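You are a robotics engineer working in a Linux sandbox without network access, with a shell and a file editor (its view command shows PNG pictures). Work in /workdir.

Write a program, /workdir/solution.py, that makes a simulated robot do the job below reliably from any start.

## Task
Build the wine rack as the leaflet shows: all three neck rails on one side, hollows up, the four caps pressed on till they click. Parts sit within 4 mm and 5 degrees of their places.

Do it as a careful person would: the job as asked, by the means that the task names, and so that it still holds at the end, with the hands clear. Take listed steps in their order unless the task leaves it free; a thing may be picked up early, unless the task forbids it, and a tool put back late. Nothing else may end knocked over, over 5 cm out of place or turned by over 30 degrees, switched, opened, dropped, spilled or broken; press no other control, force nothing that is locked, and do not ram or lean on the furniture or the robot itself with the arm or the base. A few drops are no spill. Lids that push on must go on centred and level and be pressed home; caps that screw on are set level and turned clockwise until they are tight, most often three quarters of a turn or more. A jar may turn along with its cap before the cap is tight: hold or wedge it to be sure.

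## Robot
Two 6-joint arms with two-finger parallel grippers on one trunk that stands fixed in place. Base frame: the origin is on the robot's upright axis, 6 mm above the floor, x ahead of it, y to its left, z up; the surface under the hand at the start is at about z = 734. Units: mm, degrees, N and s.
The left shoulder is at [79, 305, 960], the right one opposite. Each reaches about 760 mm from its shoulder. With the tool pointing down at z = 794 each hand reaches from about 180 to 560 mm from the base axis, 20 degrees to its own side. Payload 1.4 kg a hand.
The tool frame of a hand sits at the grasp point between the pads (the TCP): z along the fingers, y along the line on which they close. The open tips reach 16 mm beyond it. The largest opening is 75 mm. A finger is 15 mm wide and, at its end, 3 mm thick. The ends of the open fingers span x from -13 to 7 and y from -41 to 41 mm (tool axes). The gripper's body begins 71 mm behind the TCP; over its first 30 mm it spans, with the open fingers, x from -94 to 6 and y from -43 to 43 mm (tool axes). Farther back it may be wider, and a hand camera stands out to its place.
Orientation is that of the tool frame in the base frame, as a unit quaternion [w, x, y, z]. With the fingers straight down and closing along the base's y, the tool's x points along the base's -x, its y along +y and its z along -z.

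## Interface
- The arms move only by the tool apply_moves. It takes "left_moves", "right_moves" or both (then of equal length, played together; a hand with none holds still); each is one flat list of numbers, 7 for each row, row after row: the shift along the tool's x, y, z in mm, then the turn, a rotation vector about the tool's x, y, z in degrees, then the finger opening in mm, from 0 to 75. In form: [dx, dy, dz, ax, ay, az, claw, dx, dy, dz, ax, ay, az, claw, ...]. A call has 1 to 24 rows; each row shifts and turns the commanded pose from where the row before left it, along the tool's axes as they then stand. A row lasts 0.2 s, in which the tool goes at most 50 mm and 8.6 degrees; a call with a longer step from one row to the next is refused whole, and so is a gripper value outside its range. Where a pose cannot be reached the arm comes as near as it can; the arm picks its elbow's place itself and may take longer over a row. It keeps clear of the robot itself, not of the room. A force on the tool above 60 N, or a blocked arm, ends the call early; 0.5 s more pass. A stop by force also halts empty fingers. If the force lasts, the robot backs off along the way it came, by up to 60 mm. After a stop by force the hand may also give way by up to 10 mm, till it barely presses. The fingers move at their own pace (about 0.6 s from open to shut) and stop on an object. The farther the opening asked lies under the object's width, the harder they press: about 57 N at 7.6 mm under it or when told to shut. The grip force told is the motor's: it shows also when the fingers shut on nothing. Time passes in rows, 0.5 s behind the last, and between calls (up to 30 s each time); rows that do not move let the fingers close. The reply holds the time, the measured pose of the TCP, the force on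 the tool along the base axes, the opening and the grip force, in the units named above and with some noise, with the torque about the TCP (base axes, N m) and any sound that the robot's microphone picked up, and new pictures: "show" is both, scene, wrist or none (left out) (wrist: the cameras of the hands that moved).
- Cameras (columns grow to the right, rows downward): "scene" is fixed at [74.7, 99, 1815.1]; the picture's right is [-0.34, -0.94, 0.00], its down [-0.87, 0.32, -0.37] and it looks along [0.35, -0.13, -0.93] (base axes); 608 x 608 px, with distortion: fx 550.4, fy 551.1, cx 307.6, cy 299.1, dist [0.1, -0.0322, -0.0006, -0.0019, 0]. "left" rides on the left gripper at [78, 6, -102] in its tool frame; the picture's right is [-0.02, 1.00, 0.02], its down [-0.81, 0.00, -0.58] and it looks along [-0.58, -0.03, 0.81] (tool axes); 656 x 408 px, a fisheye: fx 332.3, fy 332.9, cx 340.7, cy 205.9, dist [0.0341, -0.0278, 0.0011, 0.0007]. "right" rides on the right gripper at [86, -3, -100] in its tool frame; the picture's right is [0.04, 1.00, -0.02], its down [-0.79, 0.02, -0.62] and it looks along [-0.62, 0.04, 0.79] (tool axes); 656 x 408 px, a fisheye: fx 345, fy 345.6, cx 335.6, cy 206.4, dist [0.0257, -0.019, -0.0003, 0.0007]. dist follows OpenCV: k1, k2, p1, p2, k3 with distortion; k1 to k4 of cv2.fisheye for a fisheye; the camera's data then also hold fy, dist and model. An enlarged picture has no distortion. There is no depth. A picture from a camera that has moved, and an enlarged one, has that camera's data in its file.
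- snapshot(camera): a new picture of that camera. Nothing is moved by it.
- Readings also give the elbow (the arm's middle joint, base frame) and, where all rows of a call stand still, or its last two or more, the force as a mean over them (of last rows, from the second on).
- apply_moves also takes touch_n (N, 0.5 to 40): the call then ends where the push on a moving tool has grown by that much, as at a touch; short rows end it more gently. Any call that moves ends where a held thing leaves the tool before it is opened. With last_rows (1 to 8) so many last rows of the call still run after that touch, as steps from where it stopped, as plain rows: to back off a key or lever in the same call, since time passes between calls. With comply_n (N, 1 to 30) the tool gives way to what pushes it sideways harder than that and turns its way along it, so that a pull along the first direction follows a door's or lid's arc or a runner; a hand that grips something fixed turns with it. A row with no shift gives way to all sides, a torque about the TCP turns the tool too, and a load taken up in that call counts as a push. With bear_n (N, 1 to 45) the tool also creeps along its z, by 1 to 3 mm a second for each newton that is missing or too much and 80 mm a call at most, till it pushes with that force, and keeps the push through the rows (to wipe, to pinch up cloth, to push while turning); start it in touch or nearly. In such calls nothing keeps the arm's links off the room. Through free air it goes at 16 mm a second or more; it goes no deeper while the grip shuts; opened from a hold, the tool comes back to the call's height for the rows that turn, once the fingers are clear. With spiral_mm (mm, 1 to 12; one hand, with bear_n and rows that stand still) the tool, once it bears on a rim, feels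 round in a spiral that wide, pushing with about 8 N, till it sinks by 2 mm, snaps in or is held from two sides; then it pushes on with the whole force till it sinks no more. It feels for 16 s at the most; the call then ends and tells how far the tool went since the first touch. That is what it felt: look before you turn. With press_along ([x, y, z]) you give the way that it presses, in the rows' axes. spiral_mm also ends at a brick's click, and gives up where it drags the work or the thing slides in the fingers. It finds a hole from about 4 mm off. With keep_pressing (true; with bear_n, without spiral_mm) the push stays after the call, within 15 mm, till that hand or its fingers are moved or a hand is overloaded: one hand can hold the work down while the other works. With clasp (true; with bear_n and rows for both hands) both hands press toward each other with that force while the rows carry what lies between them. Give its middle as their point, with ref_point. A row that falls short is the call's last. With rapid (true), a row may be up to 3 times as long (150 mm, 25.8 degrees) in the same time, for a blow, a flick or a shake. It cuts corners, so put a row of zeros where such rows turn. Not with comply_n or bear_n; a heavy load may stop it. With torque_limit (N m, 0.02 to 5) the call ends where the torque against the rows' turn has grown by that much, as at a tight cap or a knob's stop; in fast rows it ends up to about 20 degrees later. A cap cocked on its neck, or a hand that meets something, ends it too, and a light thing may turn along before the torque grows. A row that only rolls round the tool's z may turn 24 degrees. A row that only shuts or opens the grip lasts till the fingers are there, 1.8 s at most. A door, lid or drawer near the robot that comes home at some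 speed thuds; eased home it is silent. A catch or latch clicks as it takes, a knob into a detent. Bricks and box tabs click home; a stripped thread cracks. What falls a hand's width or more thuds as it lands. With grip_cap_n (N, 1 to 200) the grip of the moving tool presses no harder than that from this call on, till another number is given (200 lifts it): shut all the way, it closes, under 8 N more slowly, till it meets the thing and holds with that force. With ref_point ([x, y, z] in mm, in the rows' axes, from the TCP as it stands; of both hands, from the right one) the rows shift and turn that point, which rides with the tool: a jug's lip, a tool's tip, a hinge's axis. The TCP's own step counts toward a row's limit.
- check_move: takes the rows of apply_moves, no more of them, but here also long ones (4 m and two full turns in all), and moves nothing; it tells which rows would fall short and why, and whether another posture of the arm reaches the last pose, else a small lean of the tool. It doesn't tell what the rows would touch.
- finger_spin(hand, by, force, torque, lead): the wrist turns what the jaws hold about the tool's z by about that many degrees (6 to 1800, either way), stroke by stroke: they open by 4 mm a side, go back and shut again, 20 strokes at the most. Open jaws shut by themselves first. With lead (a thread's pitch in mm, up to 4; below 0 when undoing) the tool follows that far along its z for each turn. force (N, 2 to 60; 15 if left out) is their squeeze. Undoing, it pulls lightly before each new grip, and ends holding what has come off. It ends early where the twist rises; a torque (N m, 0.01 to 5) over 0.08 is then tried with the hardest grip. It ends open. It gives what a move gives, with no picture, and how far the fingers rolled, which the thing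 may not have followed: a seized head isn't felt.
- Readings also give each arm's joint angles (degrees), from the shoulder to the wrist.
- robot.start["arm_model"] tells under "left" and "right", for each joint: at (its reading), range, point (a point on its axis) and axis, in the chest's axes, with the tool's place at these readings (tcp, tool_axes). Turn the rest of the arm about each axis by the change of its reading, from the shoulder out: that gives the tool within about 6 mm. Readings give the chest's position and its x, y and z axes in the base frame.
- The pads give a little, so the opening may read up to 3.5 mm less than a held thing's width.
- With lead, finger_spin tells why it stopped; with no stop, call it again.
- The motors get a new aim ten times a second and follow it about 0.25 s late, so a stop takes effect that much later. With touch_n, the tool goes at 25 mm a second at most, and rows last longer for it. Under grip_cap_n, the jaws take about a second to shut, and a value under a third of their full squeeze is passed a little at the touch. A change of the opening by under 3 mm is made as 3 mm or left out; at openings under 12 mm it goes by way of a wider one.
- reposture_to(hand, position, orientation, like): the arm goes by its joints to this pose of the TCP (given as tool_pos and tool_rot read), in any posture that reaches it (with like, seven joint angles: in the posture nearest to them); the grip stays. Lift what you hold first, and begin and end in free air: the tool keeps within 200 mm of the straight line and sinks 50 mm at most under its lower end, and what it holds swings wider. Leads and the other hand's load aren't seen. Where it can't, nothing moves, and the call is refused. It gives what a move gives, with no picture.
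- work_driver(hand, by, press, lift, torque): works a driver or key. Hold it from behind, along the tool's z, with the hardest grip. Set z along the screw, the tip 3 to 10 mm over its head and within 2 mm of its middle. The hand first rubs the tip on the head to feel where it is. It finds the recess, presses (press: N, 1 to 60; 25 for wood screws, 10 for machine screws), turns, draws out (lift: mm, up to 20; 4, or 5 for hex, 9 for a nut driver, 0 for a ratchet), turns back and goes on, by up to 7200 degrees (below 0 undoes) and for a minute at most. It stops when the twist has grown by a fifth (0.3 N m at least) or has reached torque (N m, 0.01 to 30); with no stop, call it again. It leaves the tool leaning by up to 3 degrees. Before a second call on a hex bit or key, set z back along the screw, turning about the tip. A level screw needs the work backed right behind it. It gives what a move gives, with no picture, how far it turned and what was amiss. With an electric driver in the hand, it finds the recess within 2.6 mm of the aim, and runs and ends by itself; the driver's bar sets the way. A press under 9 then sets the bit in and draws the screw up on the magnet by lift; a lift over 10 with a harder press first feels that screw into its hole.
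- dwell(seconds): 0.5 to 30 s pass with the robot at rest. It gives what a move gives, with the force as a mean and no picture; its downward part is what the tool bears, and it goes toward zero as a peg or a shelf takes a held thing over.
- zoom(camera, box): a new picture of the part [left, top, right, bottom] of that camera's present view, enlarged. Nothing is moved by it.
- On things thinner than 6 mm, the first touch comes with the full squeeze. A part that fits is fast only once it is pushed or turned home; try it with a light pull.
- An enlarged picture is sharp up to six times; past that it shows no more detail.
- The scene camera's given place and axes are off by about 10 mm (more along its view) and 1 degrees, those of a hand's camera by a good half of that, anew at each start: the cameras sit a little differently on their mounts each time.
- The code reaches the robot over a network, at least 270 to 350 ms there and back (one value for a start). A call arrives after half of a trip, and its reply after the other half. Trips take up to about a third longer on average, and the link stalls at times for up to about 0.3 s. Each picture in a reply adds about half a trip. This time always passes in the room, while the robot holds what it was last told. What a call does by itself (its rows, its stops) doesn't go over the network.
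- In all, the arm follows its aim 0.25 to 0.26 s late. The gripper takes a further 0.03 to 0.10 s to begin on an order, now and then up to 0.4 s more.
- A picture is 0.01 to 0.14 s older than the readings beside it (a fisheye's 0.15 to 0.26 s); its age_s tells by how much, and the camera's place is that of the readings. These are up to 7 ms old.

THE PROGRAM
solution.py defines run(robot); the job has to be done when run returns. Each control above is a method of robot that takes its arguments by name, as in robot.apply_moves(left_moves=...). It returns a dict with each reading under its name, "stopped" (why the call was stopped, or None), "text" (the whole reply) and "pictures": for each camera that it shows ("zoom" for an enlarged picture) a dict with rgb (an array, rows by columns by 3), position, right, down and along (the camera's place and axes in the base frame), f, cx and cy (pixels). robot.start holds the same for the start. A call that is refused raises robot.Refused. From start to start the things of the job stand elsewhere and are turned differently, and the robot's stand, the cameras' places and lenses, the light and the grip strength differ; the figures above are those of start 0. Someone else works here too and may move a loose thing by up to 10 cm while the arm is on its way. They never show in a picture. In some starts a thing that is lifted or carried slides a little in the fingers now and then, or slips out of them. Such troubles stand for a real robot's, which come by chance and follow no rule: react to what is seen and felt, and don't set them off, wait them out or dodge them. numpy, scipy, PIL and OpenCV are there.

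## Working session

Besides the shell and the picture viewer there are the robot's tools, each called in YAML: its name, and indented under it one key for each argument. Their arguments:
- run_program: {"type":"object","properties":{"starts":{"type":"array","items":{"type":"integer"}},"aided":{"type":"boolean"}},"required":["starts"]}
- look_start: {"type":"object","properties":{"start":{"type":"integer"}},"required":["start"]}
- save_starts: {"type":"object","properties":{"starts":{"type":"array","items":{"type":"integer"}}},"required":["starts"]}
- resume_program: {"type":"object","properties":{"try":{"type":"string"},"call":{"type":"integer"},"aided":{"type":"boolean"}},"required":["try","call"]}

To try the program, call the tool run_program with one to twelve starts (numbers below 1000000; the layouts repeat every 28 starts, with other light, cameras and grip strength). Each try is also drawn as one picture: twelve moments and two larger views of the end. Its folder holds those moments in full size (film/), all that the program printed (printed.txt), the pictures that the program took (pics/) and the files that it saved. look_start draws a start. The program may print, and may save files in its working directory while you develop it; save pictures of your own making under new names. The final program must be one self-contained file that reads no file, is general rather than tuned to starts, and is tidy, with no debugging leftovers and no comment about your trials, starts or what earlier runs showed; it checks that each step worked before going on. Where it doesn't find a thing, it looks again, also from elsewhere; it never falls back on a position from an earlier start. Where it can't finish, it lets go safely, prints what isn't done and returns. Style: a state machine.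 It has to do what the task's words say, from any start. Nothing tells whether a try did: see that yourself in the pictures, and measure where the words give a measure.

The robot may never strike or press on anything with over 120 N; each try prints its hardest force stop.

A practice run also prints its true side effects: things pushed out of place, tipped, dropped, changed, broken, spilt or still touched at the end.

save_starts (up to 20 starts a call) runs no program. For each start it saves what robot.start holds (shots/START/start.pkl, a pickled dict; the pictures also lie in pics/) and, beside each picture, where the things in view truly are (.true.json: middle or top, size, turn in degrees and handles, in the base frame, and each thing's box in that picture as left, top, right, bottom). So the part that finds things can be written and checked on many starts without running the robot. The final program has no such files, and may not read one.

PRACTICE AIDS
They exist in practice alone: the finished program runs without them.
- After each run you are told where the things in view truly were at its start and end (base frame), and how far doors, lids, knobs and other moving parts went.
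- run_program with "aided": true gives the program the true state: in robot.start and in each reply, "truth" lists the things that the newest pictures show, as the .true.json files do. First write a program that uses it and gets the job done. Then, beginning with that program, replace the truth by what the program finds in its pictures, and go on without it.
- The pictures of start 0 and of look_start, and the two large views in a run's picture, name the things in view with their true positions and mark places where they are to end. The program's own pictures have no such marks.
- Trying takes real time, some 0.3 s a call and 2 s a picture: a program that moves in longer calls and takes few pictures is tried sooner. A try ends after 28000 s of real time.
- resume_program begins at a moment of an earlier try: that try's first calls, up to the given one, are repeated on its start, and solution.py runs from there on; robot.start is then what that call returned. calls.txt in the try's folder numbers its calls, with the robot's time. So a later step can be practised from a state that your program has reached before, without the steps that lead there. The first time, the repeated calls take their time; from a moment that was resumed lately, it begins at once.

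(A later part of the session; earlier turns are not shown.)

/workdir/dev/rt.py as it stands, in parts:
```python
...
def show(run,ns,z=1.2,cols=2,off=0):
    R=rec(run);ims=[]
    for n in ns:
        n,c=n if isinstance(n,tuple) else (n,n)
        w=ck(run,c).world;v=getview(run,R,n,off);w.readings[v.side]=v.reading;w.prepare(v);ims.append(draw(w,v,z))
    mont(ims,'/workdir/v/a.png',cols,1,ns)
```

run_program:
  starts: [112,113,114,115,117,118,121,122,123,125]

```text
start 112: the program ran to its end; ended at 1681 s after 701 calls; force stops 0; side effects: none; picture: runs/024_start112/film.png
truly, at the start (base frame, mm): wine rack base middle [449.0, -85.0, 769.0], turned 171.0 degrees; neck rail middle [327.0, 251.0, 750.0], turned 79.0 degrees; bottle rail middle [525.0, 303.0, 750.0], turned -109.0 degrees; rack upright middle [361.0, -239.0, 801.0], turned -77.0 degrees; rack upright middle [336.0, -273.0, 801.0], turned -86.0 degrees; rack upright middle [312.0, -302.0, 801.0], turned 180.0 degrees; rack upright middle [288.0, -358.0, 801.0], turned 76.0 degrees; neck rail middle [419.0, 295.0, 750.0], turned -114.0 degrees; bottle rail middle [455.0, 265.0, 750.0], turned 66.0 degrees; rack upright middle [400.0, -264.0, 801.0], turned 81.0 degrees; rack upright middle [379.0, -312.0, 801.0], turned 131.0 degrees; rack upright middle [367.0, -349.0, 801.0], turned 162.0 degrees; rack upright middle [348.0, -384.0, 801.0], turned 164.0 degrees; neck rail middle [561.0, 239.0, 750.0], turned 76.0 degrees; bottle rail middle [595.0, 126.0, 750.0], turned -105.0 degrees; side tie middle [201.0, -264.0, 739.0], turned -105.0 degrees
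truly, at the end (base frame, mm): wine rack base middle [413.0, -81.0, 769.0], turned 153.0 degrees; neck rail middle [448.0, -14.0, 864.0], turned 153.0 degrees; bottle rail middle [379.0, -148.0, 962.0], turned 153.0 degrees; rack upright middle [472.0, -196.0, 843.0], turned -103.0 degrees; rack upright middle [354.0, 34.0, 843.0], turned 5.0 degrees; rack upright middle [541.0, -62.0, 843.0], turned 173.0 degrees; rack upright middle [285.0, -100.0, 843.0], turned 123.0 degrees; neck rail middle [448.0, -14.0, 962.0], turned 153.0 degrees; bottle rail middle [379.0, -148.0, 766.0], turned -27.0 degrees; rack upright middle [472.0, -196.0, 940.0], turned 92.0 degrees; rack upright middle [355.0, 34.0, 940.0], turned -175.0 degrees; rack upright middle [541.0, -62.0, 940.0], turned -142.0 degrees; rack upright middle [286.0, -99.0, 940.0], turned -141.0 degrees; neck rail middle [448.0, -14.0, 766.0], turned -27.0 degrees; bottle rail middle [379.0, -148.0, 864.0], turned -27.0 degrees; side tie middle [507.0, -129.0, 984.0], turned -117.0 degrees

start 113: the program ran to its end; ended at 1698 s after 693 calls; force stops 0; side effects: none; picture: runs/024_start113/film.png
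truly, at the start (base frame, mm): wine rack base middle [611.0, 2.0, 783.0], turned -168.0 degrees; neck rail middle [216.0, 456.0, 763.0], turned -80.0 degrees; bottle rail middle [544.0, 390.0, 763.0], turned -85.0 degrees; rack upright middle [353.0, -178.0, 816.0], turned 172.0 degrees; rack upright middle [363.0, -260.0, 816.0], turned -17.0 degrees; rack upright middle [391.0, -280.0, 816.0], turned -90.0 degrees; rack upright middle [401.0, -338.0, 816.0], turned 118.0 degrees; neck rail middle [421.0, 199.0, 763.0], turned -18.0 degrees; bottle rail middle [369.0, 379.0, 763.0], turned -91.0 degrees; rack upright middle [410.0, -192.0, 816.0], turned -103.0 degrees; rack upright middle [438.0, -214.0, 816.0], turned 86.0 degrees; rack upright middle [437.0, -280.0, 816.0], turned 152.0 degrees; rack upright middle [457.0, -314.0, 816.0], turned -26.0 degrees; neck rail middle [458.0, 357.0, 763.0], turned 96.0 degrees; bottle rail middle [499.0, 387.0, 763.0], turned -82.0 degrees; side tie middle [220.0, -184.0, 752.0], turned 88.0 degrees
truly, at the end (base frame, mm): wine rack base middle [369.0, 35.0, 783.0], turned 143.0 degrees; neck rail middle [322.0, -27.0, 780.0], turned 143.0 degrees; bottle rail middle [416.0, 98.0, 983.0], turned -37.0 degrees; rack upright middle [328.0, 163.0, 859.0], turned -146.0 degrees; rack upright middle [235.0, 38.0, 859.0], turned 31.0 degrees; rack upright middle [410.0, -92.0, 859.0], turned -68.0 degrees; neck rail middle [323.0, -27.0, 881.0], turned -37.0 degrees; bottle rail middle [416.0, 98.0, 881.0], turned 143.0 degrees; rack upright middle [503.0, 33.0, 960.0], turned -81.0 degrees; rack upright middle [410.0, -92.0, 960.0], turned 87.0 degrees; rack upright middle [329.0, 163.0, 960.0], turned -145.0 degrees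; rack upright middle [235.0, 38.0, 960.0], turned 36.0 degrees; neck rail middle [322.0, -27.0, 983.0], turned 143.0 degrees; bottle rail middle [416.0, 98.0, 780.0], turned 143.0 degrees; side tie middle [282.0, 101.0, 1005.0], turned 53.0 degrees; side tie middle [456.0, -30.0, 1005.0], turned -127.0 degrees

start 114: the program ran to its end; ended at 1487 s after 649 calls; force stops 0; side effects: none; picture: runs/024_start114/film.png
truly, at the start (base frame, mm): wine rack base middle [447.0, 75.0, 784.0], turned 176.0 degrees; neck rail middle [523.0, 392.0, 763.0], turned -101.0 degrees; bottle rail middle [398.0, 377.0, 763.0], turned 73.0 degrees; rack upright middle [387.0, -149.0, 817.0], turned -114.0 degrees; rack upright middle [401.0, -186.0, 817.0], turned -117.0 degrees; rack upright middle [390.0, -233.0, 817.0], turned 42.0 degrees; rack upright middle [348.0, -294.0, 817.0], turned 21.0 degrees; neck rail middle [346.0, 482.0, 763.0], turned 88.0 degrees; bottle rail middle [468.0, 407.0, 763.0], turned -98.0 degrees; rack upright middle [459.0, -148.0, 817.0], turned -19.0 degrees; rack upright middle [429.0, -212.0, 817.0], turned -39.0 degrees; rack upright middle [436.0, -247.0, 817.0], turned 77.0 degrees; rack upright middle [410.0, -299.0, 817.0], turned 140.0 degrees; neck rail middle [579.0, 366.0, 763.0], turned -102.0 degrees; bottle rail middle [612.0, 322.0, 763.0], turned -103.0 degrees; side tie middle [264.0, -216.0, 752.0], turned -99.0 degrees
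truly, at the end (base frame, mm): wine rack base middle [376.0, 65.0, 784.0], turned 165.0 degrees; neck rail middle [357.0, -11.0, 781.0], turned 165.0 degrees; bottle rail middle [396.0, 141.0, 781.0], turned -15.0 degrees; rack upright middle [503.0, 113.0, 861.0], turned -70.0 degrees; rack upright middle [464.0, -39.0, 861.0], turned -44.0 degrees; rack upright middle [290.0, 169.0, 861.0], turned 90.0 degrees; rack upright middle [250.0, 16.0, 861.0], turned 67.0 degrees; neck rail middle [531.0, 236.0, 782.0], turned -52.0 degrees; bottle rail middle [468.0, 407.0, 763.0], turned -98.0 degrees; rack upright middle [464.0, -39.0, 963.0], turned -15.0 degrees; rack upright middle [503.0, 113.0, 963.0], turned -15.0 degrees; rack upright middle [289.0, 169.0, 963.0], turned 79.0 degrees; rack upright middle [251.0, 16.0, 963.0], turned -155.0 degrees; neck rail middle [357.0, -11.0, 883.0], turned 165.0 degrees; bottle rail middle [396.0, 141.0, 883.0], turned 165.0 degrees; side tie middle [264.0, -216.0, 752.0], turned -99.0 degrees

start 115: the program ran to its end; ended at 2061 s after 793 calls; force stops 0; side effects: none; picture: runs/024_start115/film.png
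truly, at the start (base frame, mm): wine rack base middle [399.0, 99.0, 769.0], turned 86.0 degrees; neck rail middle [540.0, 396.0, 749.0], turned -86.0 degrees; bottle rail middle [318.0, 395.0, 749.0], turned -95.0 degrees; rack upright middle [449.0, -105.0, 801.0], turned 99.0 degrees; rack upright middle [469.0, -206.0, 801.0], turned -171.0 degrees; rack upright middle [495.0, -248.0, 801.0], turned -61.0 degrees; rack upright middle [511.0, -285.0, 801.0], turned 78.0 degrees; neck rail middle [440.0, 461.0, 749.0], turned -91.0 degrees; bottle rail middle [495.0, 453.0, 749.0], turned -86.0 degrees; rack upright middle [506.0, -103.0, 801.0], turned -146.0 degrees; rack upright middle [524.0, -185.0, 801.0], turned -80.0 degrees; rack upright middle [552.0, -230.0, 801.0], turned 167.0 degrees; rack upright middle [568.0, -263.0, 801.0], turned -142.0 degrees; neck rail middle [367.0, 398.0, 749.0], turned -95.0 degrees; bottle rail middle [231.0, 416.0, 749.0], turned -88.0 degrees; side tie middle [335.0, -190.0, 738.0], turned 25.0 degrees
truly, at the end (base frame, mm): wine rack base middle [341.0, 78.0, 769.0], turned 105.0 degrees; neck rail middle [415.0, 98.0, 766.0], turned -75.0 degrees; bottle rail middle [267.0, 57.0, 766.0], turned 105.0 degrees; rack upright middle [442.0, -6.0, 843.0], turned 82.0 degrees; rack upright middle [240.0, 161.0, 843.0], turned -109.0 degrees; rack upright middle [295.0, -45.0, 843.0], turned -20.0 degrees; rack upright middle [387.0, 201.0, 843.0], turned 101.0 degrees; neck rail middle [415.0, 98.0, 964.0], turned 105.0 degrees; bottle rail middle [268.0, 58.0, 865.0], turned 105.0 degrees; rack upright middle [387.0, 201.0, 942.0], turned -99.0 degrees; rack upright middle [443.0, -6.0, 942.0], turned -37.0 degrees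; rack upright middle [240.0, 161.0, 942.0], turned -135.0 degrees; rack upright middle [295.0, -45.0, 942.0], turned -96.0 degrees; neck rail middle [415.0, 98.0, 865.0], turned 105.0 degrees; bottle rail middle [268.0, 58.0, 964.0], turned 105.0 degrees; side tie middle [369.0, -25.0, 986.0], turned 15.0 degrees

start 117: the program ran to its end; ended at 2242 s after 848 calls; force stops 0; side effects: none; picture: runs/024_start117/film.png
truly, at the start (base frame, mm): wine rack base middle [404.0, 93.0, 789.0], turned -97.0 degrees; neck rail middle [555.0, 404.0, 767.0], turned -108.0 degrees; bottle rail middle [423.0, 389.0, 767.0], turned -99.0 degrees; rack upright middle [439.0, -90.0, 824.0], turned 7.0 degrees; rack upright middle [427.0, -170.0, 824.0], turned -41.0 degrees; rack upright middle [431.0, -207.0, 824.0], turned -179.0 degrees; rack upright middle [434.0, -278.0, 824.0], turned 165.0 degrees; neck rail middle [487.0, 404.0, 767.0], turned -103.0 degrees; bottle rail middle [310.0, 458.0, 767.0], turned -88.0 degrees; rack upright middle [479.0, -107.0, 824.0], turned 122.0 degrees; rack upright middle [505.0, -185.0, 824.0], turned -144.0 degrees; rack upright middle [506.0, -223.0, 824.0], turned -121.0 degrees; rack upright middle [492.0, -298.0, 824.0], turned -135.0 degrees; neck rail middle [377.0, 447.0, 767.0], turned -97.0 degrees; bottle rail middle [238.0, 416.0, 767.0], turned -91.0 degrees; side tie middle [200.0, -206.0, 755.0], turned 88.0 degrees
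truly, at the end (base frame, mm): wine rack base middle [359.0, 86.0, 789.0], turned -82.0 degrees; neck rail middle [442.0, 98.0, 895.0], turned 98.0 degrees; bottle rail middle [276.0, 75.0, 895.0], turned 98.0 degrees; rack upright middle [425.0, 215.0, 871.0], turned 24.0 degrees; rack upright middle [459.0, -19.0, 871.0], turned -27.0 degrees; rack upright middle [259.0, 191.0, 871.0], turned 176.0 degrees; rack upright middle [292.0, -42.0, 871.0], turned -140.0 degrees; neck rail middle [443.0, 98.0, 785.0], turned 98.0 degrees; bottle rail middle [276.0, 75.0, 1005.0], turned 98.0 degrees; rack upright middle [426.0, 215.0, 980.0], turned 121.0 degrees; rack upright middle [459.0, -19.0, 980.0], turned -127.0 degrees; rack upright middle [259.0, 192.0, 980.0], turned -86.0 degrees; rack upright middle [292.0, -42.0, 980.0], turned -77.0 degrees; neck rail middle [442.0, 98.0, 1005.0], turned 98.0 degrees; bottle rail middle [276.0, 74.0, 785.0], turned 98.0 degrees; side tie middle [376.0, -30.0, 1029.0], turned 8.0 degrees

start 118: the program ran to its end; ended at 1625 s after 666 calls; force stops 0; side effects: none; picture: runs/024_start118/film.png
truly, at the start (base frame, mm): wine rack base middle [470.0, -3.0, 780.0], turned -11.0 degrees; neck rail middle [570.0, 337.0, 761.0], turned -89.0 degrees; bottle rail middle [301.0, 263.0, 761.0], turned 87.0 degrees; rack upright middle [490.0, -220.0, 811.0], turned 133.0 degrees; rack upright middle [491.0, -267.0, 811.0], turned 29.0 degrees; rack upright middle [528.0, -345.0, 811.0], turned -147.0 degrees; rack upright middle [553.0, -364.0, 811.0], turned 168.0 degrees; neck rail middle [413.0, 353.0, 761.0], turned -89.0 degrees; bottle rail middle [356.0, 315.0, 761.0], turned 85.0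 degrees; rack upright middle [541.0, -217.0, 811.0], turned 27.0 degrees; rack upright middle [551.0, -276.0, 811.0], turned 105.0 degrees; rack upright middle [561.0, -320.0, 811.0], turned 25.0 degrees; rack upright middle [606.0, -332.0, 811.0], turned -167.0 degrees; neck rail middle [626.0, 315.0, 761.0], turned 87.0 degrees; bottle rail middle [499.0, 330.0, 761.0], turned -97.0 degrees; side tie middle [276.0, -207.0, 750.0], turned -100.0 degrees
truly, at the end (base frame, mm): wine rack base middle [387.0, -34.0, 780.0], turned -36.0 degrees; neck rail middle [430.0, 27.0, 873.0], turned 144.0 degrees; bottle rail middle [343.0, -93.0, 777.0], turned 144.0 degrees; rack upright middle [346.0, 87.0, 852.0], turned 176.0 degrees; rack upright middle [427.0, -154.0, 852.0], turned 52.0 degrees; rack upright middle [260.0, -33.0, 852.0], turned -82.0 degrees; rack upright middle [514.0, -34.0, 852.0], turned -167.0 degrees; neck rail middle [429.0, 27.0, 969.0], turned 144.0 degrees; bottle rail middle [344.0, -94.0, 873.0], turned -36.0 degrees; rack upright middle [346.0, 87.0, 948.0], turned 67.0 degrees; rack upright middle [428.0, -154.0, 948.0], turned 141.0 degrees; rack upright middle [260.0, -33.0, 948.0], turned 75.0 degrees; rack upright middle [514.0, -34.0, 948.0], turned -138.0 degrees; neck rail middle [430.0, 27.0, 777.0], turned 144.0 degrees; bottle rail middle [344.0, -94.0, 969.0], turned 144.0 degrees; side tie middle [471.0, -94.0, 991.0], turned -125.0 degrees

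start 121: the program ran to its end; ended at 1807 s after 735 calls; force stops 0; side effects: none; picture: runs/024_start121/film.png
truly, at the start (base frame, mm): wine rack base middle [427.0, 83.0, 779.0], turned -23.0 degrees; neck rail middle [373.0, 376.0, 757.0], turned -93.0 degrees; bottle rail middle [519.0, 365.0, 757.0], turned -105.0 degrees; rack upright middle [440.0, -146.0, 813.0], turned 118.0 degrees; rack upright middle [411.0, -204.0, 813.0], turned 142.0 degrees; rack upright middle [407.0, -303.0, 813.0], turned -157.0 degrees; rack upright middle [409.0, -340.0, 813.0], turned -117.0 degrees; neck rail middle [424.0, 376.0, 757.0], turned -97.0 degrees; bottle rail middle [586.0, 345.0, 757.0], turned -105.0 degrees; rack upright middle [480.0, -179.0, 813.0], turned 111.0 degrees; rack upright middle [485.0, -224.0, 813.0], turned -157.0 degrees; rack upright middle [468.0, -273.0, 813.0], turned 114.0 degrees; rack upright middle [453.0, -348.0, 813.0], turned -65.0 degrees; neck rail middle [469.0, 376.0, 757.0], turned -99.0 degrees; bottle rail middle [654.0, 314.0, 757.0], turned -98.0 degrees; side tie middle [562.0, -328.0, 746.0], turned -95.0 degrees
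truly, at the end (base frame, mm): wine rack base middle [354.0, 77.0, 778.0], turned -13.0 degrees; neck rail middle [372.0, 156.0, 775.0], turned 167.0 degrees; bottle rail middle [335.0, -3.0, 775.0], turned 167.0 degrees; rack upright middle [484.0, 131.0, 858.0], turned 171.0 degrees; rack upright middle [261.0, 182.0, 858.0], turned -87.0 degrees; rack upright middle [224.0, 23.0, 858.0], turned 31.0 degrees; neck rail middle [372.0, 157.0, 988.0], turned 167.0 degrees; bottle rail middle [335.0, -2.0, 988.0], turned 167.0 degrees; rack upright middle [447.0, -28.0, 964.0], turned 134.0 degrees; rack upright middle [483.0, 131.0, 964.0], turned -115.0 degrees; rack upright middle [260.0, 183.0, 964.0], turned -178.0 degrees; rack upright middle [224.0, 23.0, 964.0], turned 2.0 degrees; neck rail middle [372.0, 157.0, 882.0], turned 167.0 degrees; bottle rail middle [336.0, -3.0, 882.0], turned -13.0 degrees; side tie middle [242.0, 103.0, 1011.0], turned -103.0 degrees; side tie middle [465.0, 51.0, 1011.0], turned -103.0 degrees

start 122: the program ran to its end; ended at 1975 s after 761 calls; force stops 0; side effects: none; picture: runs/024_start122/film.png
truly, at the start (base frame, mm): wine rack base middle [387.0, 30.0, 771.0], turned -106.0 degrees; neck rail middle [317.0, 394.0, 750.0], turned -113.0 degrees; bottle rail middle [361.0, 365.0, 750.0], turned -110.0 degrees; rack upright middle [351.0, -198.0, 805.0], turned 100.0 degrees; rack upright middle [333.0, -254.0, 805.0], turned 100.0 degrees; rack upright middle [336.0, -292.0, 805.0], turned 58.0 degrees; rack upright middle [343.0, -347.0, 805.0], turned -56.0 degrees; neck rail middle [461.0, 343.0, 750.0], turned -110.0 degrees; bottle rail middle [528.0, 291.0, 750.0], turned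 -105.0 degrees; rack upright middle [398.0, -182.0, 805.0], turned -170.0 degrees; rack upright middle [388.0, -229.0, 805.0], turned 107.0 degrees; rack upright middle [384.0, -290.0, 805.0], turned 70.0 degrees; rack upright middle [401.0, -346.0, 805.0], turned -80.0 degrees; neck rail middle [406.0, 341.0, 750.0], turned -107.0 degrees; bottle rail middle [583.0, 283.0, 750.0], turned -103.0 degrees; side tie middle [218.0, 63.0, 739.0], turned -102.0 degrees
truly, at the end (base frame, mm): wine rack base middle [387.0, 30.0, 771.0], turned -106.0 degrees; neck rail middle [465.0, 8.0, 872.0], turned 74.0 degrees; bottle rail middle [310.0, 51.0, 977.0], turned 74.0 degrees; rack upright middle [341.0, 160.0, 849.0], turned 137.0 degrees; rack upright middle [279.0, -57.0, 849.0], turned 138.0 degrees; rack upright middle [496.0, 116.0, 849.0], turned 70.0 degrees; rack upright middle [434.0, -101.0, 849.0], turned -21.0 degrees; neck rail middle [465.0, 8.0, 768.0], turned 74.0 degrees; bottle rail middle [310.0, 52.0, 872.0], turned 74.0 degrees; rack upright middle [496.0, 116.0, 954.0], turned -134.0 degrees; rack upright middle [341.0, 160.0, 954.0], turned 142.0 degrees; rack upright middle [279.0, -57.0, 954.0], turned 119.0 degrees; rack upright middle [434.0, -101.0, 954.0], turned -44.0 degrees; neck rail middle [465.0, 7.0, 977.0], turned -106.0 degrees; bottle rail middle [310.0, 52.0, 768.0], turned 74.0 degrees; side tie middle [357.0, -79.0, 1000.0], turned 164.0 degrees

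start 123: the program ran to its end; ended at 1819 s after 749 calls; force stops 0; side effects: none; picture: runs/024_start123/film.png
truly, at the start (base frame, mm): wine rack base middle [433.0, 196.0, 786.0], turned -158.0 degrees; neck rail middle [200.0, 490.0, 766.0], turned -84.0 degrees; bottle rail middle [420.0, 474.0, 766.0], turned -99.0 degrees; rack upright middle [556.0, -13.0, 819.0], turned 46.0 degrees; rack upright middle [533.0, -83.0, 819.0], turned 150.0 degrees; rack upright middle [507.0, -137.0, 819.0], turned -148.0 degrees; rack upright middle [507.0, -183.0, 819.0], turned -110.0 degrees; neck rail middle [539.0, 533.0, 766.0], turned 90.0 degrees; bottle rail middle [259.0, 453.0, 766.0], turned -81.0 degrees; rack upright middle [606.0, -52.0, 819.0], turned 143.0 degrees; rack upright middle [581.0, -101.0, 819.0], turned 29.0 degrees; rack upright middle [554.0, -141.0, 819.0], turned 154.0 degrees; rack upright middle [550.0, -178.0, 819.0], turned -98.0 degrees; neck rail middle [358.0, 501.0, 766.0], turned -88.0 degrees; bottle rail middle [490.0, 484.0, 766.0], turned 88.0 degrees; side tie middle [291.0, -89.0, 755.0], turned -83.0 degrees
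truly, at the end (base frame, mm): wine rack base middle [381.0, 192.0, 786.0], turned -148.0 degrees; neck rail middle [422.0, 126.0, 784.0], turned -148.0 degrees; bottle rail middle [340.0, 258.0, 784.0], turned -148.0 degrees; rack upright middle [514.0, 183.0, 862.0], turned 78.0 degrees; rack upright middle [432.0, 315.0, 862.0], turned -159.0 degrees; rack upright middle [329.0, 69.0, 862.0], turned -100.0 degrees; rack upright middle [247.0, 201.0, 862.0], turned -57.0 degrees; neck rail middle [422.0, 126.0, 885.0], turned 32.0 degrees; bottle rail middle [340.0, 258.0, 985.0], turned -148.0 degrees; rack upright middle [432.0, 315.0, 963.0], turned 175.0 degrees; rack upright middle [514.0, 184.0, 963.0], turned 104.0 degrees; rack upright middle [248.0, 201.0, 963.0], turned -158.0 degrees; rack upright middle [329.0, 69.0, 963.0], turned -87.0 degrees; neck rail middle [422.0, 126.0, 985.0], turned -148.0 degrees; bottle rail middle [340.0, 258.0, 885.0], turned 32.0 degrees; side tie middle [473.0, 249.0, 1008.0], turned -58.0 degrees

start 125: the program ran to its end; ended at 1814 s after 753 calls; force stops 0; side effects: none; picture: runs/024_start125/film.png
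truly, at the start (base frame, mm): wine rack base middle [514.0, 47.0, 772.0], turned -104.0 degrees; neck rail middle [651.0, 327.0, 752.0], turned -104.0 degrees; bottle rail middle [589.0, 317.0, 752.0], turned -98.0 degrees; rack upright middle [427.0, -164.0, 803.0], turned 45.0 degrees; rack upright middle [455.0, -207.0, 803.0], turned 81.0 degrees; rack upright middle [446.0, -256.0, 803.0], turned -107.0 degrees; rack upright middle [461.0, -335.0, 803.0], turned 1.0 degrees; neck rail middle [477.0, 388.0, 752.0], turned -97.0 degrees; bottle rail middle [430.0, 334.0, 752.0], turned -93.0 degrees; rack upright middle [488.0, -183.0, 803.0], turned -94.0 degrees; rack upright middle [525.0, -208.0, 803.0], turned 57.0 degrees; rack upright middle [490.0, -265.0, 803.0], turned -130.0 degrees; rack upright middle [508.0, -319.0, 803.0], turned -51.0 degrees; neck rail middle [520.0, 344.0, 752.0], turned -102.0 degrees; bottle rail middle [690.0, 292.0, 752.0], turned -103.0 degrees; side tie middle [298.0, -320.0, 742.0], turned -99.0 degrees
truly, at the end (base frame, mm): wine rack base middle [446.0, 46.0, 772.0], turned -74.0 degrees; neck rail middle [518.0, 66.0, 866.0], turned 106.0 degrees; bottle rail middle [375.0, 26.0, 769.0], turned -74.0 degrees; rack upright middle [490.0, 167.0, 845.0], turned 75.0 degrees; rack upright middle [346.0, 127.0, 844.0], turned -60.0 degrees; rack upright middle [546.0, -34.0, 845.0], turned 28.0 degrees; neck rail middle [518.0, 66.0, 963.0], turned 106.0 degrees; bottle rail middle [375.0, 26.0, 963.0], turned 106.0 degrees; rack upright middle [489.0, 167.0, 941.0], turned -67.0 degrees; rack upright middle [346.0, 127.0, 941.0], turned 65.0 degrees; rack upright middle [403.0, -74.0, 941.0], turned -105.0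 degrees; rack upright middle [546.0, -34.0, 941.0], turned -22.0 degrees; neck rail middle [518.0, 67.0, 769.0], turned 106.0 degrees; bottle rail middle [374.0, 26.0, 866.0], turned 106.0 degrees; side tie middle [418.0, 147.0, 984.0], turned 16.0 degrees; side tie middle [474.0, -54.0, 984.0], turned -164.0 degrees
```

```bash
cd /workdir && cp -r src /workdir/dev/src_024 && cat > dev/sumr.sh <<'EOF'
#!/bin/bash
for d in /workdir/runs/$1*; do echo "== $(basename $d) snaps $(grep -c snap $d/printed.txt) $(grep -E '^END|rack is built|Not fitted' $d/printed.txt | tr '\n' ' ')"; grep -E '^[A-Z_]+ #|TROUBLE|CRASH|thud' $d/printed.txt | grep -B1 -E 'TROUBLE|CRASH|^SEARCH|^FIND_RACK|thud' | grep -v '^--' | cut -c1-${2:-150} | head -${3:-30}; done
EOF
chmod +x dev/sumr.sh; dev/sumr.sh 024
```

```text
== 024_start112 snaps 4 The rack is built. END t2846 cpu153 
== 024_start113 snaps 4 The rack is built. END t2876 cpu174 
== 024_start114 snaps 0 Not fitted: 1 x neck rail, 1 x bottle rail, 2 x side tie, 4 x cap END t2230 cpu171 
CHOOSE #110 done 0 t475 
SEARCH #110 done 0 t475 
RELEASE #558 done 12 t1896 
TROUBLE the neck rail is not in its place ['release']
CARRY #563 done 12 t1946 
TROUBLE the neck rail or the rack does not show where it should ['carry']
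CARRY #569 done 12 t1964 
TROUBLE the neck rail or the rack does not show where it should ['carry']
CARRY #574 done 12 t1981 
TROUBLE the neck rail or the rack does not show where it should ['carry']
CARRY #581 done 12 t2019 
TROUBLE the neck rail or the rack does not show where it should ['carry']
CARRY #586 done 12 t2033 
TROUBLE the neck rail or the rack does not show where it should ['carry']
CARRY #591 done 12 t2049 
TROUBLE the neck rail or the rack does not show where it should ['carry']
CARRY #596 done 12 t2065 
TROUBLE the neck rail or the rack does not show where it should ['carry']
CARRY #601 done 12 t2079 
TROUBLE the neck rail or the rack does not show where it should ['carry']
CARRY #606 done 12 t2094 
TROUBLE the neck rail or the rack does not show where it should ['carry']
CARRY #611 done 12 t2110 
TROUBLE the neck rail or the rack does not show where it should ['carry']
CARRY #616 done 12 t2124 
TROUBLE the neck rail or the rack does not show where it should ['carry']
CARRY #621 done 12 t2138 
TROUBLE the neck rail or the rack does not show where it should ['carry']
CARRY #626 done 12 t2155 
TROUBLE the neck rail or the rack does not show where it should ['carry']
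== 024_start115 snaps 3 Not fitted: 1 x cap END t3071 cpu278 
CHOOSE #113 done 0 t485 
SEARCH #113 done 0 t485 
GRASP #133 done 0 t555 
TROUBLE the fingers missed the cap ['grasp']
RECOVER #144 done 0 t568 
TROUBLE stopped in row 4 (right hand): the held thing left the tool; the commanded pose is now the measured one ['recover', 'relax', 'send']
CHOOSE #149 done 0 t575 
SEARCH #149 done 0 t575 
CHOOSE #511 done 11 t1754 
SEARCH #511 done 11 t1754 
CHOOSE #521 done 11 t1787 
FIND_RACK #521 done 11 t1787 
CHOOSE #765 done 19 t2965 
TROUBLE no part can be brought to its place ['choose']
CHOOSE #767 done 19 t2974 
TROUBLE no part can be brought to its place ['choose']
CHOOSE #769 done 19 t2983 
TROUBLE no part can be brought to its place ['choose']
CHOOSE #771 done 19 t2991 
TROUBLE no part can be brought to its place ['choose']
CHOOSE #773 done 19 t2999 
TROUBLE no part can be brought to its place ['choose']
CHOOSE #775 done 19 t3007 
TROUBLE no part can be brought to its place ['choose']
CHOOSE #777 done 19 t3016 
TROUBLE no part can be brought to its place ['choose']
CHOOSE #779 done 19 t3024 
TROUBLE no part can be brought to its place ['choose']
CHOOSE #781 done 19 t3032 
TROUBLE no part can be brought to its place ['choose']
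== 024_start117 snaps 4 The rack is built. END t3484 cpu240 
CHOOSE #143 done 0 t584 
SEARCH #143 done 0 t584 
RELEASE #381 done 6 t1299 
TROUBLE the neck rail is not in its place ['release']
INSERT #388 done 6 t1337 
TROUBLE the neck rail does not show over its place ['insert']
CHOOSE #712 done 17 t2719 
SEARCH #712 done 17 t2719 
CHOOSE #797 done 19 t3185 
SEARCH #797 done 19 t3185 
== 024_start118 snaps 4 The rack is built. END t2851 cpu146 
== 024_start121 snaps 4 The rack is built. END t2896 cpu156 
== 024_start122 snaps 4 The rack is built. END t3342 cpu201 
RELEASE #166 done 1 t751 
TROUBLE the bottle rail is not in its place ['release']
RELEASE #185 done 1 t805 
TROUBLE the bottle rail is not in its place ['release']
CHOOSE #694 done 18 t2947 
SEARCH #694 done 18 t2947 
== 024_start123 snaps 4 The rack is built. END t3379 cpu183 
PRESS #647 done 18 t2538 
TROUBLE the cap did not click ['press']
INSERT #664 done 18 t2822 
TROUBLE something holds up the left hand ['insert', 'steer', 'check_free']
INSERT #674 done 18 t2881 
TROUBLE something holds up the left hand ['insert', 'steer', 'check_free']
== 024_start125 snaps 4 The rack is built. END t2918 cpu155 
GRASP #69 done 0 t368 
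TROUBLE a pose is out of reach ['grasp', 'straddle', 'steer', 'move', 'reading_at']
GRASP #78 done 0 t389 
TROUBLE the neck rail does not show between the fingers ['grasp', 'straddle']
CHOOSE #620 done 16 t2169 
SEARCH #620 done 16 t2169 
```

View /workdir/runs/024_start112/film.png

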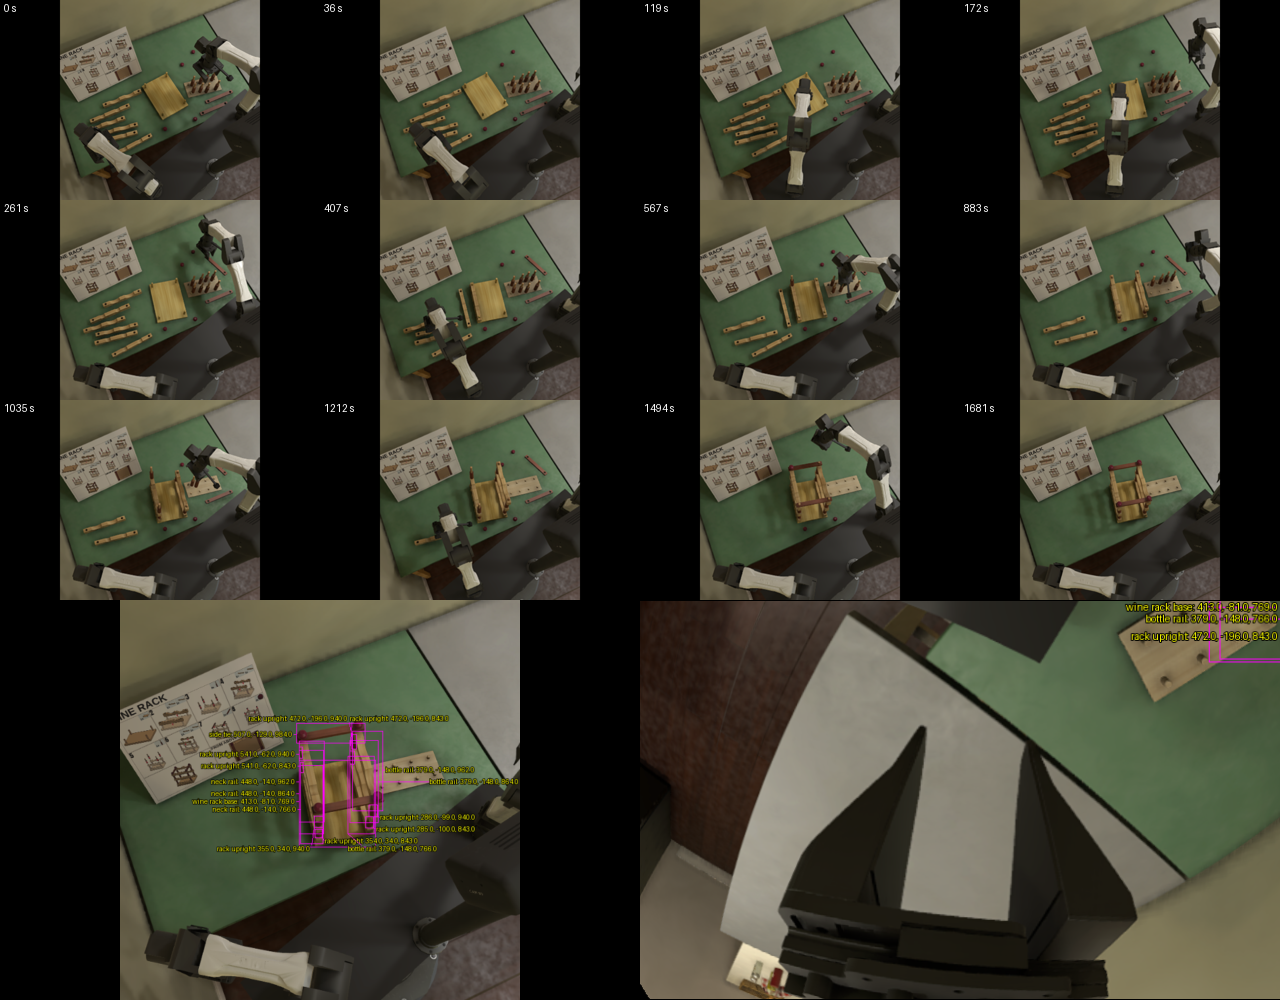

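```bash
cd /workdir; cat > dev/seg.sh <<'EOF'
#!/bin/bash
# seg.sh run from to
awk -v a=$2 -v b=$3 '{ if ($0 ~ /^  [0-9]+ /) n=$1+0; if (n>=a && n<=b && NF) print }' /workdir/runs/$1/printed.txt | cut -c1-${4:-190}
EOF
chmod +x dev/seg.sh; dev/seg.sh 024_start114 530 572
```

```text
  530 r19 gap27.4 F[-5.1 0.1 -5.0] 
  531 r18 gap27.4 F[3.8 -1.3 3.1] 
  532 r18 gap27.4 F[0.5 0.1 0.6] 
  533 l15 gap38.0 F[-0.4 0.8 1.1] grip[-12.8 60.4 -135.0 2.2 11.6 23.6] 
  534 l15 gap38.0 F[0.6 0.8 1.0] grip[-0.3 0.6 -49.7 0.4 -0.0 0.2] 
  535 l2 gap38.0 F[0.9 0.6 0.9] grip[-0.3 0.6 -49.7 0.4 -0.0 0.2] 
    see base(0,0.80)[-0.6 -0.6 -0.4 0.0 0.0 -0.1] neck rail(453,0.25)[-0.3 -0.5 -0.1 0.0 -0.0 -0.2] low: n2(453,0.25) s0.9847
    see base(0,0.80)[-0.7 -0.6 -0.5 0.0 0.0 -0.2] neck rail(453,0.25)[-0.3 -0.5 -0.1 0.0 -0.1 -0.2] low: n2(453,0.25) s0.9847
    see base(0,0.80)[-0.9 -0.4 -0.9 0.1 0.0 -0.2] neck rail(468,0.57)[30.4 -0.6 -0.1 0.0 -0.1 -0.2] low: s0.9847
    see base(0,0.80)[-0.9 -0.4 -0.9 0.1 0.0 -0.2] neck rail(468,0.57)[30.4 -0.6 -0.1 0.0 -0.1 -0.2] low: s0.9847
CHOOSE #535 done 12 t1766 
REACH #535 done 12 t1767 left neck rail cost 3 tilt 25 lean 0 at [-5.1 0.0 20.6] from [324.3 533.9 747.7] to seat [357.1 -9.5 970.3]
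  536 l7 gap38.0 F[-3.0 -2.3 1.1] grip[-0.7 0.7 -48.1 0.0 0.1 -0.1] 
  537 l2 gap38.0 F[-2.2 -1.2 0.7] grip[-0.6 0.5 -48.1 0.1 0.1 -0.0] 
    see base(0,0.80)[0.3 1.2 -0.3 0.0 0.0 0.2] neck rail(451,0.56)[1.1 0.6 -0.2 0.0 -0.0 0.2] low: s0.9847
    see base(0,0.80)[0.2 1.2 -0.3 0.0 0.0 0.1] neck rail(451,0.56)[1.1 0.6 -0.3 0.0 -0.0 0.2] low: s0.9847
    see base(0,0.80)[0.1 1.3 -0.3 -0.0 0.0 0.1] neck rail(451,0.56)[1.2 0.6 -0.3 0.0 0.0 0.2] low: s0.9847
    see base(0,0.80)[0.1 1.3 -0.3 -0.0 0.0 0.1] neck rail(451,0.56)[1.2 0.6 -0.3 0.0 0.0 0.2] low: s0.9847
GRASP #537 done 12 t1772 
  538 l4 gap38.0 F[-2.9 -2.0 1.4] grip[-0.9 -0.0 -37.0 0.2 -0.1 0.0] 
  539 l6 gap38.0 F[-1.1 -1.3 1.1] grip[0.1 -0.9 -6.5 -0.1 -0.1 -0.1] 
  540 l3 gap38.0 F[-1.5 -2.0 1.4] grip[0.4 0.3 0.4 -0.2 -0.1 -0.1] 
  541 l4 gap21.3 F[1.6 0.3 0.6] grip[0.5 0.3 0.9 -0.1 -0.2 0.0] 
  542 l4 gap21.3 F[0.0 -0.4 -3.0] goal[-164.5 519.8 -212.3 0.0 0.1 103.0] 
  543 l2 gap21.3 F[0.3 -0.1 -2.4] goal[-164.5 519.9 -212.4 0.0 0.1 103.0] 
    see base(0,0.80)[0.2 0.6 0.4 0.0 -0.0 0.1] neck rail(363,0.70)[0.7 -0.0 -0.8 -0.2 0.5 -0.1] low: s0.9847
    see base(0,0.80)[0.1 0.6 0.3 0.0 -0.0 0.1] neck rail(362,0.70)[0.8 -0.1 -0.8 -0.3 0.5 -0.1] low: s0.9847
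    see base(0,0.80)[-0.3 0.5 0.2 0.0 -0.1 0.1] neck rail(362,0.70)[0.9 -0.2 -0.9 -0.4 0.5 -0.1] low: s0.9847
    see base(0,0.80)[-0.3 0.5 0.2 0.0 -0.1 0.1] neck rail(362,0.70)[0.9 -0.2 -0.9 -0.4 0.5 -0.1] low: s0.9847
CARRY #543 done 12 t1785 
  544 l20 gap21.3 F[2.5 0.5 -0.9] goal[27.4 394.4 -28.9 -14.2 -6.9 68.9] 
  545 l20 gap21.3 F[-2.3 0.1 -2.9] goal[45.7 173.2 89.7 -16.2 -4.4 33.5] 
  546 l19 gap21.3 F[-3.3 4.7 -4.3] goal[0.7 1.4 67.5 -0.1 -0.4 0.1] 
  547 l2 gap21.3 F[-2.4 3.3 -3.5] goal[0.7 1.4 67.5 -0.1 -0.4 0.1] 
    see base(467,0.93)[0.1 0.2 -0.1 0.1 0.0 0.1] neck rail(357,0.78)[0.7 -0.2 -0.2 -0.1 -0.2 0.0] low: s0.9847
INSERT #547 done 12 t1814 
  548 l3 gap21.3 F[-3.2 4.5 -5.1] goal[0.3 0.5 63.4 0.0 0.2 -0.3] 
  549 l3 gap21.3 F[3.9 -3.3 2.7] goal[-1.5 -0.2 59.1 0.2 0.4 -0.0] 
  550 l3 gap21.3 F[4.1 -4.4 2.9] goal[-0.7 0.3 59.6 0.3 -0.1 0.1] 
  551 l2 gap21.3 F[3.5 -3.4 1.7] goal[-0.7 0.3 59.6 0.3 -0.1 0.1] 
    see base(517,0.94)[0.2 -0.4 -0.0 0.0 0.0 0.0] neck rail(356,0.61)[0.2 -0.1 -0.1 -0.1 -0.0 0.0] low: s0.9846
    see base(517,0.93)[0.2 -0.4 -0.1 0.0 0.0 -0.0] neck rail(355,0.61)[0.3 -0.2 -0.2 -0.1 -0.0 -0.0] low: s0.9847
    see base(517,0.94)[0.2 -0.4 -0.1 0.0 0.0 -0.0] neck rail(355,0.61)[0.3 -0.2 -0.2 -0.3 -0.0 -0.0] low: s0.9847
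    see base(517,0.94)[0.2 -0.4 -0.1 0.0 0.0 -0.0] neck rail(355,0.61)[0.3 -0.2 -0.2 -0.3 -0.0 -0.0] low: s0.9847
  552 l3 gap21.3 F[3.0 -3.9 2.0] goal[0.3 0.4 59.2 -0.1 -0.4 0.1] 
  553 l6 gap21.3 F[-0.5 0.5 0.1] goal[0.4 -0.9 51.7 -0.2 0.1 0.1] 
  554 l6 gap21.3 F[2.9 -3.2 4.0] goal[-0.4 -1.6 42.7 -0.2 0.3 -0.1] 
  555 l6 gap21.3 F[2.4 -3.1 4.3] goal[0.1 -1.9 31.7 -0.2 0.3 -0.1] 
  556 l6 gap21.3 F[2.7 -2.5 3.9] goal[-1.2 -1.8 20.5 -0.3 0.3 -0.2] 
  557 l6 gap21.3 F[3.3 -2.5 8.4] goal[-3.9 -3.8 11.1 -1.0 0.8 -0.4] 
  558 l6 gap21.3 F[2.5 -1.2 18.3] goal[-11.6 -5.4 5.4 -2.1 2.5 -0.8] 
RELEASE #558 done 12 t1896 
  559 l2 gap21.3 F[2.0 -1.4 16.9] goal[-11.6 -5.5 5.4 -2.1 2.5 -0.8] 
    see base(1100,0.68)[-1.7 -0.9 -0.1 0.1 0.1 0.0] neck rail(358,0.07)[0.0 -0.0 -0.5 -0.0 -0.2 -0.0] low: n2(358,0.07) n5(130,0.29) u11(106,0.07) s0.9848
    see base(1058,0.68)[0.5 1.9 -2.0 -0.3 0.4 -0.7] neck rail(304,0.25)[5.5 -0.4 6.3 0.0 -5.9 0.0] low: n2(304,0.25) n5(85,0.08) u11(107,0.07) s0.9846
    see base(1140,0.70)[-2.2 -0.7 0.1 0.3 0.1 -0.0] neck rail(306,0.31)[5.4 -0.3 -8.4 0.7 0.9 -0.7] low: n2(306,0.31) n5(130,0.29) u7(70,0.38) u11(107,0.10) s0.9847
    see base(1137,0.63)[-2.8 -2.1 1.3 0.2 0.2 0.5] neck rail(258,0.34)[10.2 -0.2 -10.3 0.4 -0.1 -0.6] low: n2(258,0.34) n5(88,0.21) u7(84,0.31) u11(106,0.09) u13(317,0.50) s0.9847
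TROUBLE the neck rail is not in its place ['release']
Trouble: the neck rail is not in its place.
RECOVER #559 done 12 t1904 
  560 l6 gap21.3 F[-0.1 2.8 3.5] goal[-6.5 -6.7 -1.6 -2.4 3.4 -1.9] 
  561 r3 gap27.4 F[1.4 -1.0 0.6] 
  562 l20 gap21.3 F[-3.5 5.3 -4.8] goal[-6.5 -5.6 66.8 -1.8 3.4 -1.9] 
  563 l2 gap21.3 F[-2.5 3.4 -3.8] goal[-6.6 -5.6 66.7 -1.7 3.4 -1.9] 
    see base(698,0.79)[0.5 -0.2 0.1 -0.0 -0.0 -0.0] neck rail(361,0.32)[-0.1 0.1 0.0 0.3 0.6 -0.0] low: n2(361,0.32) n5(92,0.31) s0.9847
    see base(698,0.78)[0.5 -0.3 0.1 -0.0 -0.0 -0.0] neck rail(374,0.34)[-1.4 -0.0 0.6 0.3 0.8 -0.0] low: n2(374,0.34) n5(92,0.31) s0.9847
    see base(698,0.78)[0.4 -0.4 0.3 -0.1 -0.1 -0.0] neck rail(364,0.35)[8.3 -0.9 -2.3 -0.2 0.4 -0.5] low: n2(364,0.35) n5(92,0.31) s0.9847
    see base(698,0.78)[0.4 -0.4 0.2 -0.1 -0.1 -0.0] neck rail(364,0.33)[9.4 -0.1 -2.9 0.9 0.1 -0.5] low: n2(364,0.33) n5(92,0.31) s0.9847
CARRY #563 done 12 t1946 
  564 l7 gap21.3 F[-0.5 0.7 -1.6] goal[-2.5 0.4 66.3 0.4 0.4 -0.3] 
  565 l2 gap21.3 F[0.1 0.4 -2.0] goal[-2.5 0.5 66.3 0.4 0.5 -0.3] 
    see base(462,0.96)[0.3 0.3 -0.0 -0.0 -0.0 0.1] neck rail(362,0.42)[1.1 0.1 -0.6 0.2 -0.2 -0.0] low: n2(362,0.42) s0.9847
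    see base(462,0.96)[0.4 0.3 -0.1 -0.0 -0.0 0.1] neck rail(343,0.42)[1.6 0.2 -0.7 0.2 -0.3 0.0] low: n2(343,0.42) s0.9847
    see base(462,0.96)[0.6 0.2 -0.1 -0.1 -0.1 0.1] neck rail(376,0.44)[1.1 0.2 -0.6 0.9 -0.3 -0.2] low: n2(376,0.44) s0.9847
    see base(462,0.96)[0.6 0.2 -0.1 -0.1 -0.1 0.1] neck rail(376,0.44)[1.2 0.2 -0.6 0.9 -0.3 -0.2] low: n2(376,0.44) s0.9847
TROUBLE the neck rail or the rack does not show where it should ['carry']
Trouble: the neck rail or the rack does not show where it should.
RECOVER #565 done 12 t1954 
  566 l3 gap21.3 F[3.6 -3.8 2.5] goal[-4.7 0.8 64.0 0.8 0.4 -0.7] 
  567 r3 gap27.4 F[1.2 -0.3 0.8] 
  568 l4 gap21.3 F[-3.1 5.2 -4.9] goal[-4.6 0.3 69.4 0.6 0.1 -0.6] 
  569 l2 gap21.3 F[-1.8 3.6 -3.5] goal[-4.6 0.3 69.4 0.6 0.1 -0.6] 
    see base(452,0.92)[0.1 -0.0 -0.0 -0.0 0.0 -0.0] neck rail(336,0.40)[-0.6 0.0 0.4 0.1 0.4 0.0] low: n2(336,0.40) s0.9847
    see base(451,0.92)[0.1 0.0 -0.1 -0.0 0.0 -0.0] neck rail(338,0.40)[-1.4 0.1 0.7 0.1 0.5 0.1] low: n2(338,0.40) s0.9847
    see base(451,0.92)[0.2 0.1 -0.2 -0.0 0.0 -0.0] neck rail(354,0.40)[2.6 -0.1 -1.0 0.9 -0.2 -0.4] low: n2(354,0.40) s0.9847
    see base(451,0.92)[0.2 0.1 -0.2 -0.0 0.0 -0.0] neck rail(354,0.40)[2.6 -0.1 -1.0 0.8 -0.2 -0.4] low: n2(354,0.40) s0.9847
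CARRY #569 done 12 t1964 
  570 l5 gap21.3 F[1.8 -3.0 1.5] goal[-2.1 1.1 66.8 0.1 -0.2 -0.2] 
  571 l2 gap21.3 F[-2.1 2.3 -3.0] goal[-1.7 0.8 67.6 0.1 -0.2 -0.2] 
    see base(448,0.93)[0.5 1.3 -0.0 0.0 0.0 0.3] neck rail(341,0.36)[-0.1 0.0 0.1 0.1 0.1 -0.0] low: n2(341,0.36) s0.9847
    see base(448,0.93)[0.4 1.4 0.0 0.0 -0.0 0.3] neck rail(372,0.26)[1.2 -0.0 -0.6 0.1 -1.1 -0.1] low: n2(372,0.26) s0.9847
    see base(448,0.93)[0.4 1.5 -0.0 0.1 -0.0 0.2] neck rail(343,0.35)[7.1 -0.3 -1.8 0.1 -0.0 -0.3] low: n2(343,0.35) s0.9847
    see base(448,0.93)[0.4 1.5 -0.0 0.1 -0.0 0.2] neck rail(343,0.35)[7.1 -0.3 -1.8 0.1 -0.0 -0.3] low: n2(343,0.35) s0.9847
TROUBLE the neck rail or the rack does not show where it should ['carry']
Trouble: the neck rail or the rack does not show where it should.
RECOVER #571 done 12 t1971 
  572 l3 gap21.3 F[3.3 -4.8 2.7] goal[-4.7 1.1 65.9 0.3 -0.0 -0.5] 
```

```bash
cd /workdir/dev && python -c "
from rt import *
show('024_start114',[(537,537),(551,551),(559,559),(565,565)],z=1.1)"
```

```text
(no output)
```

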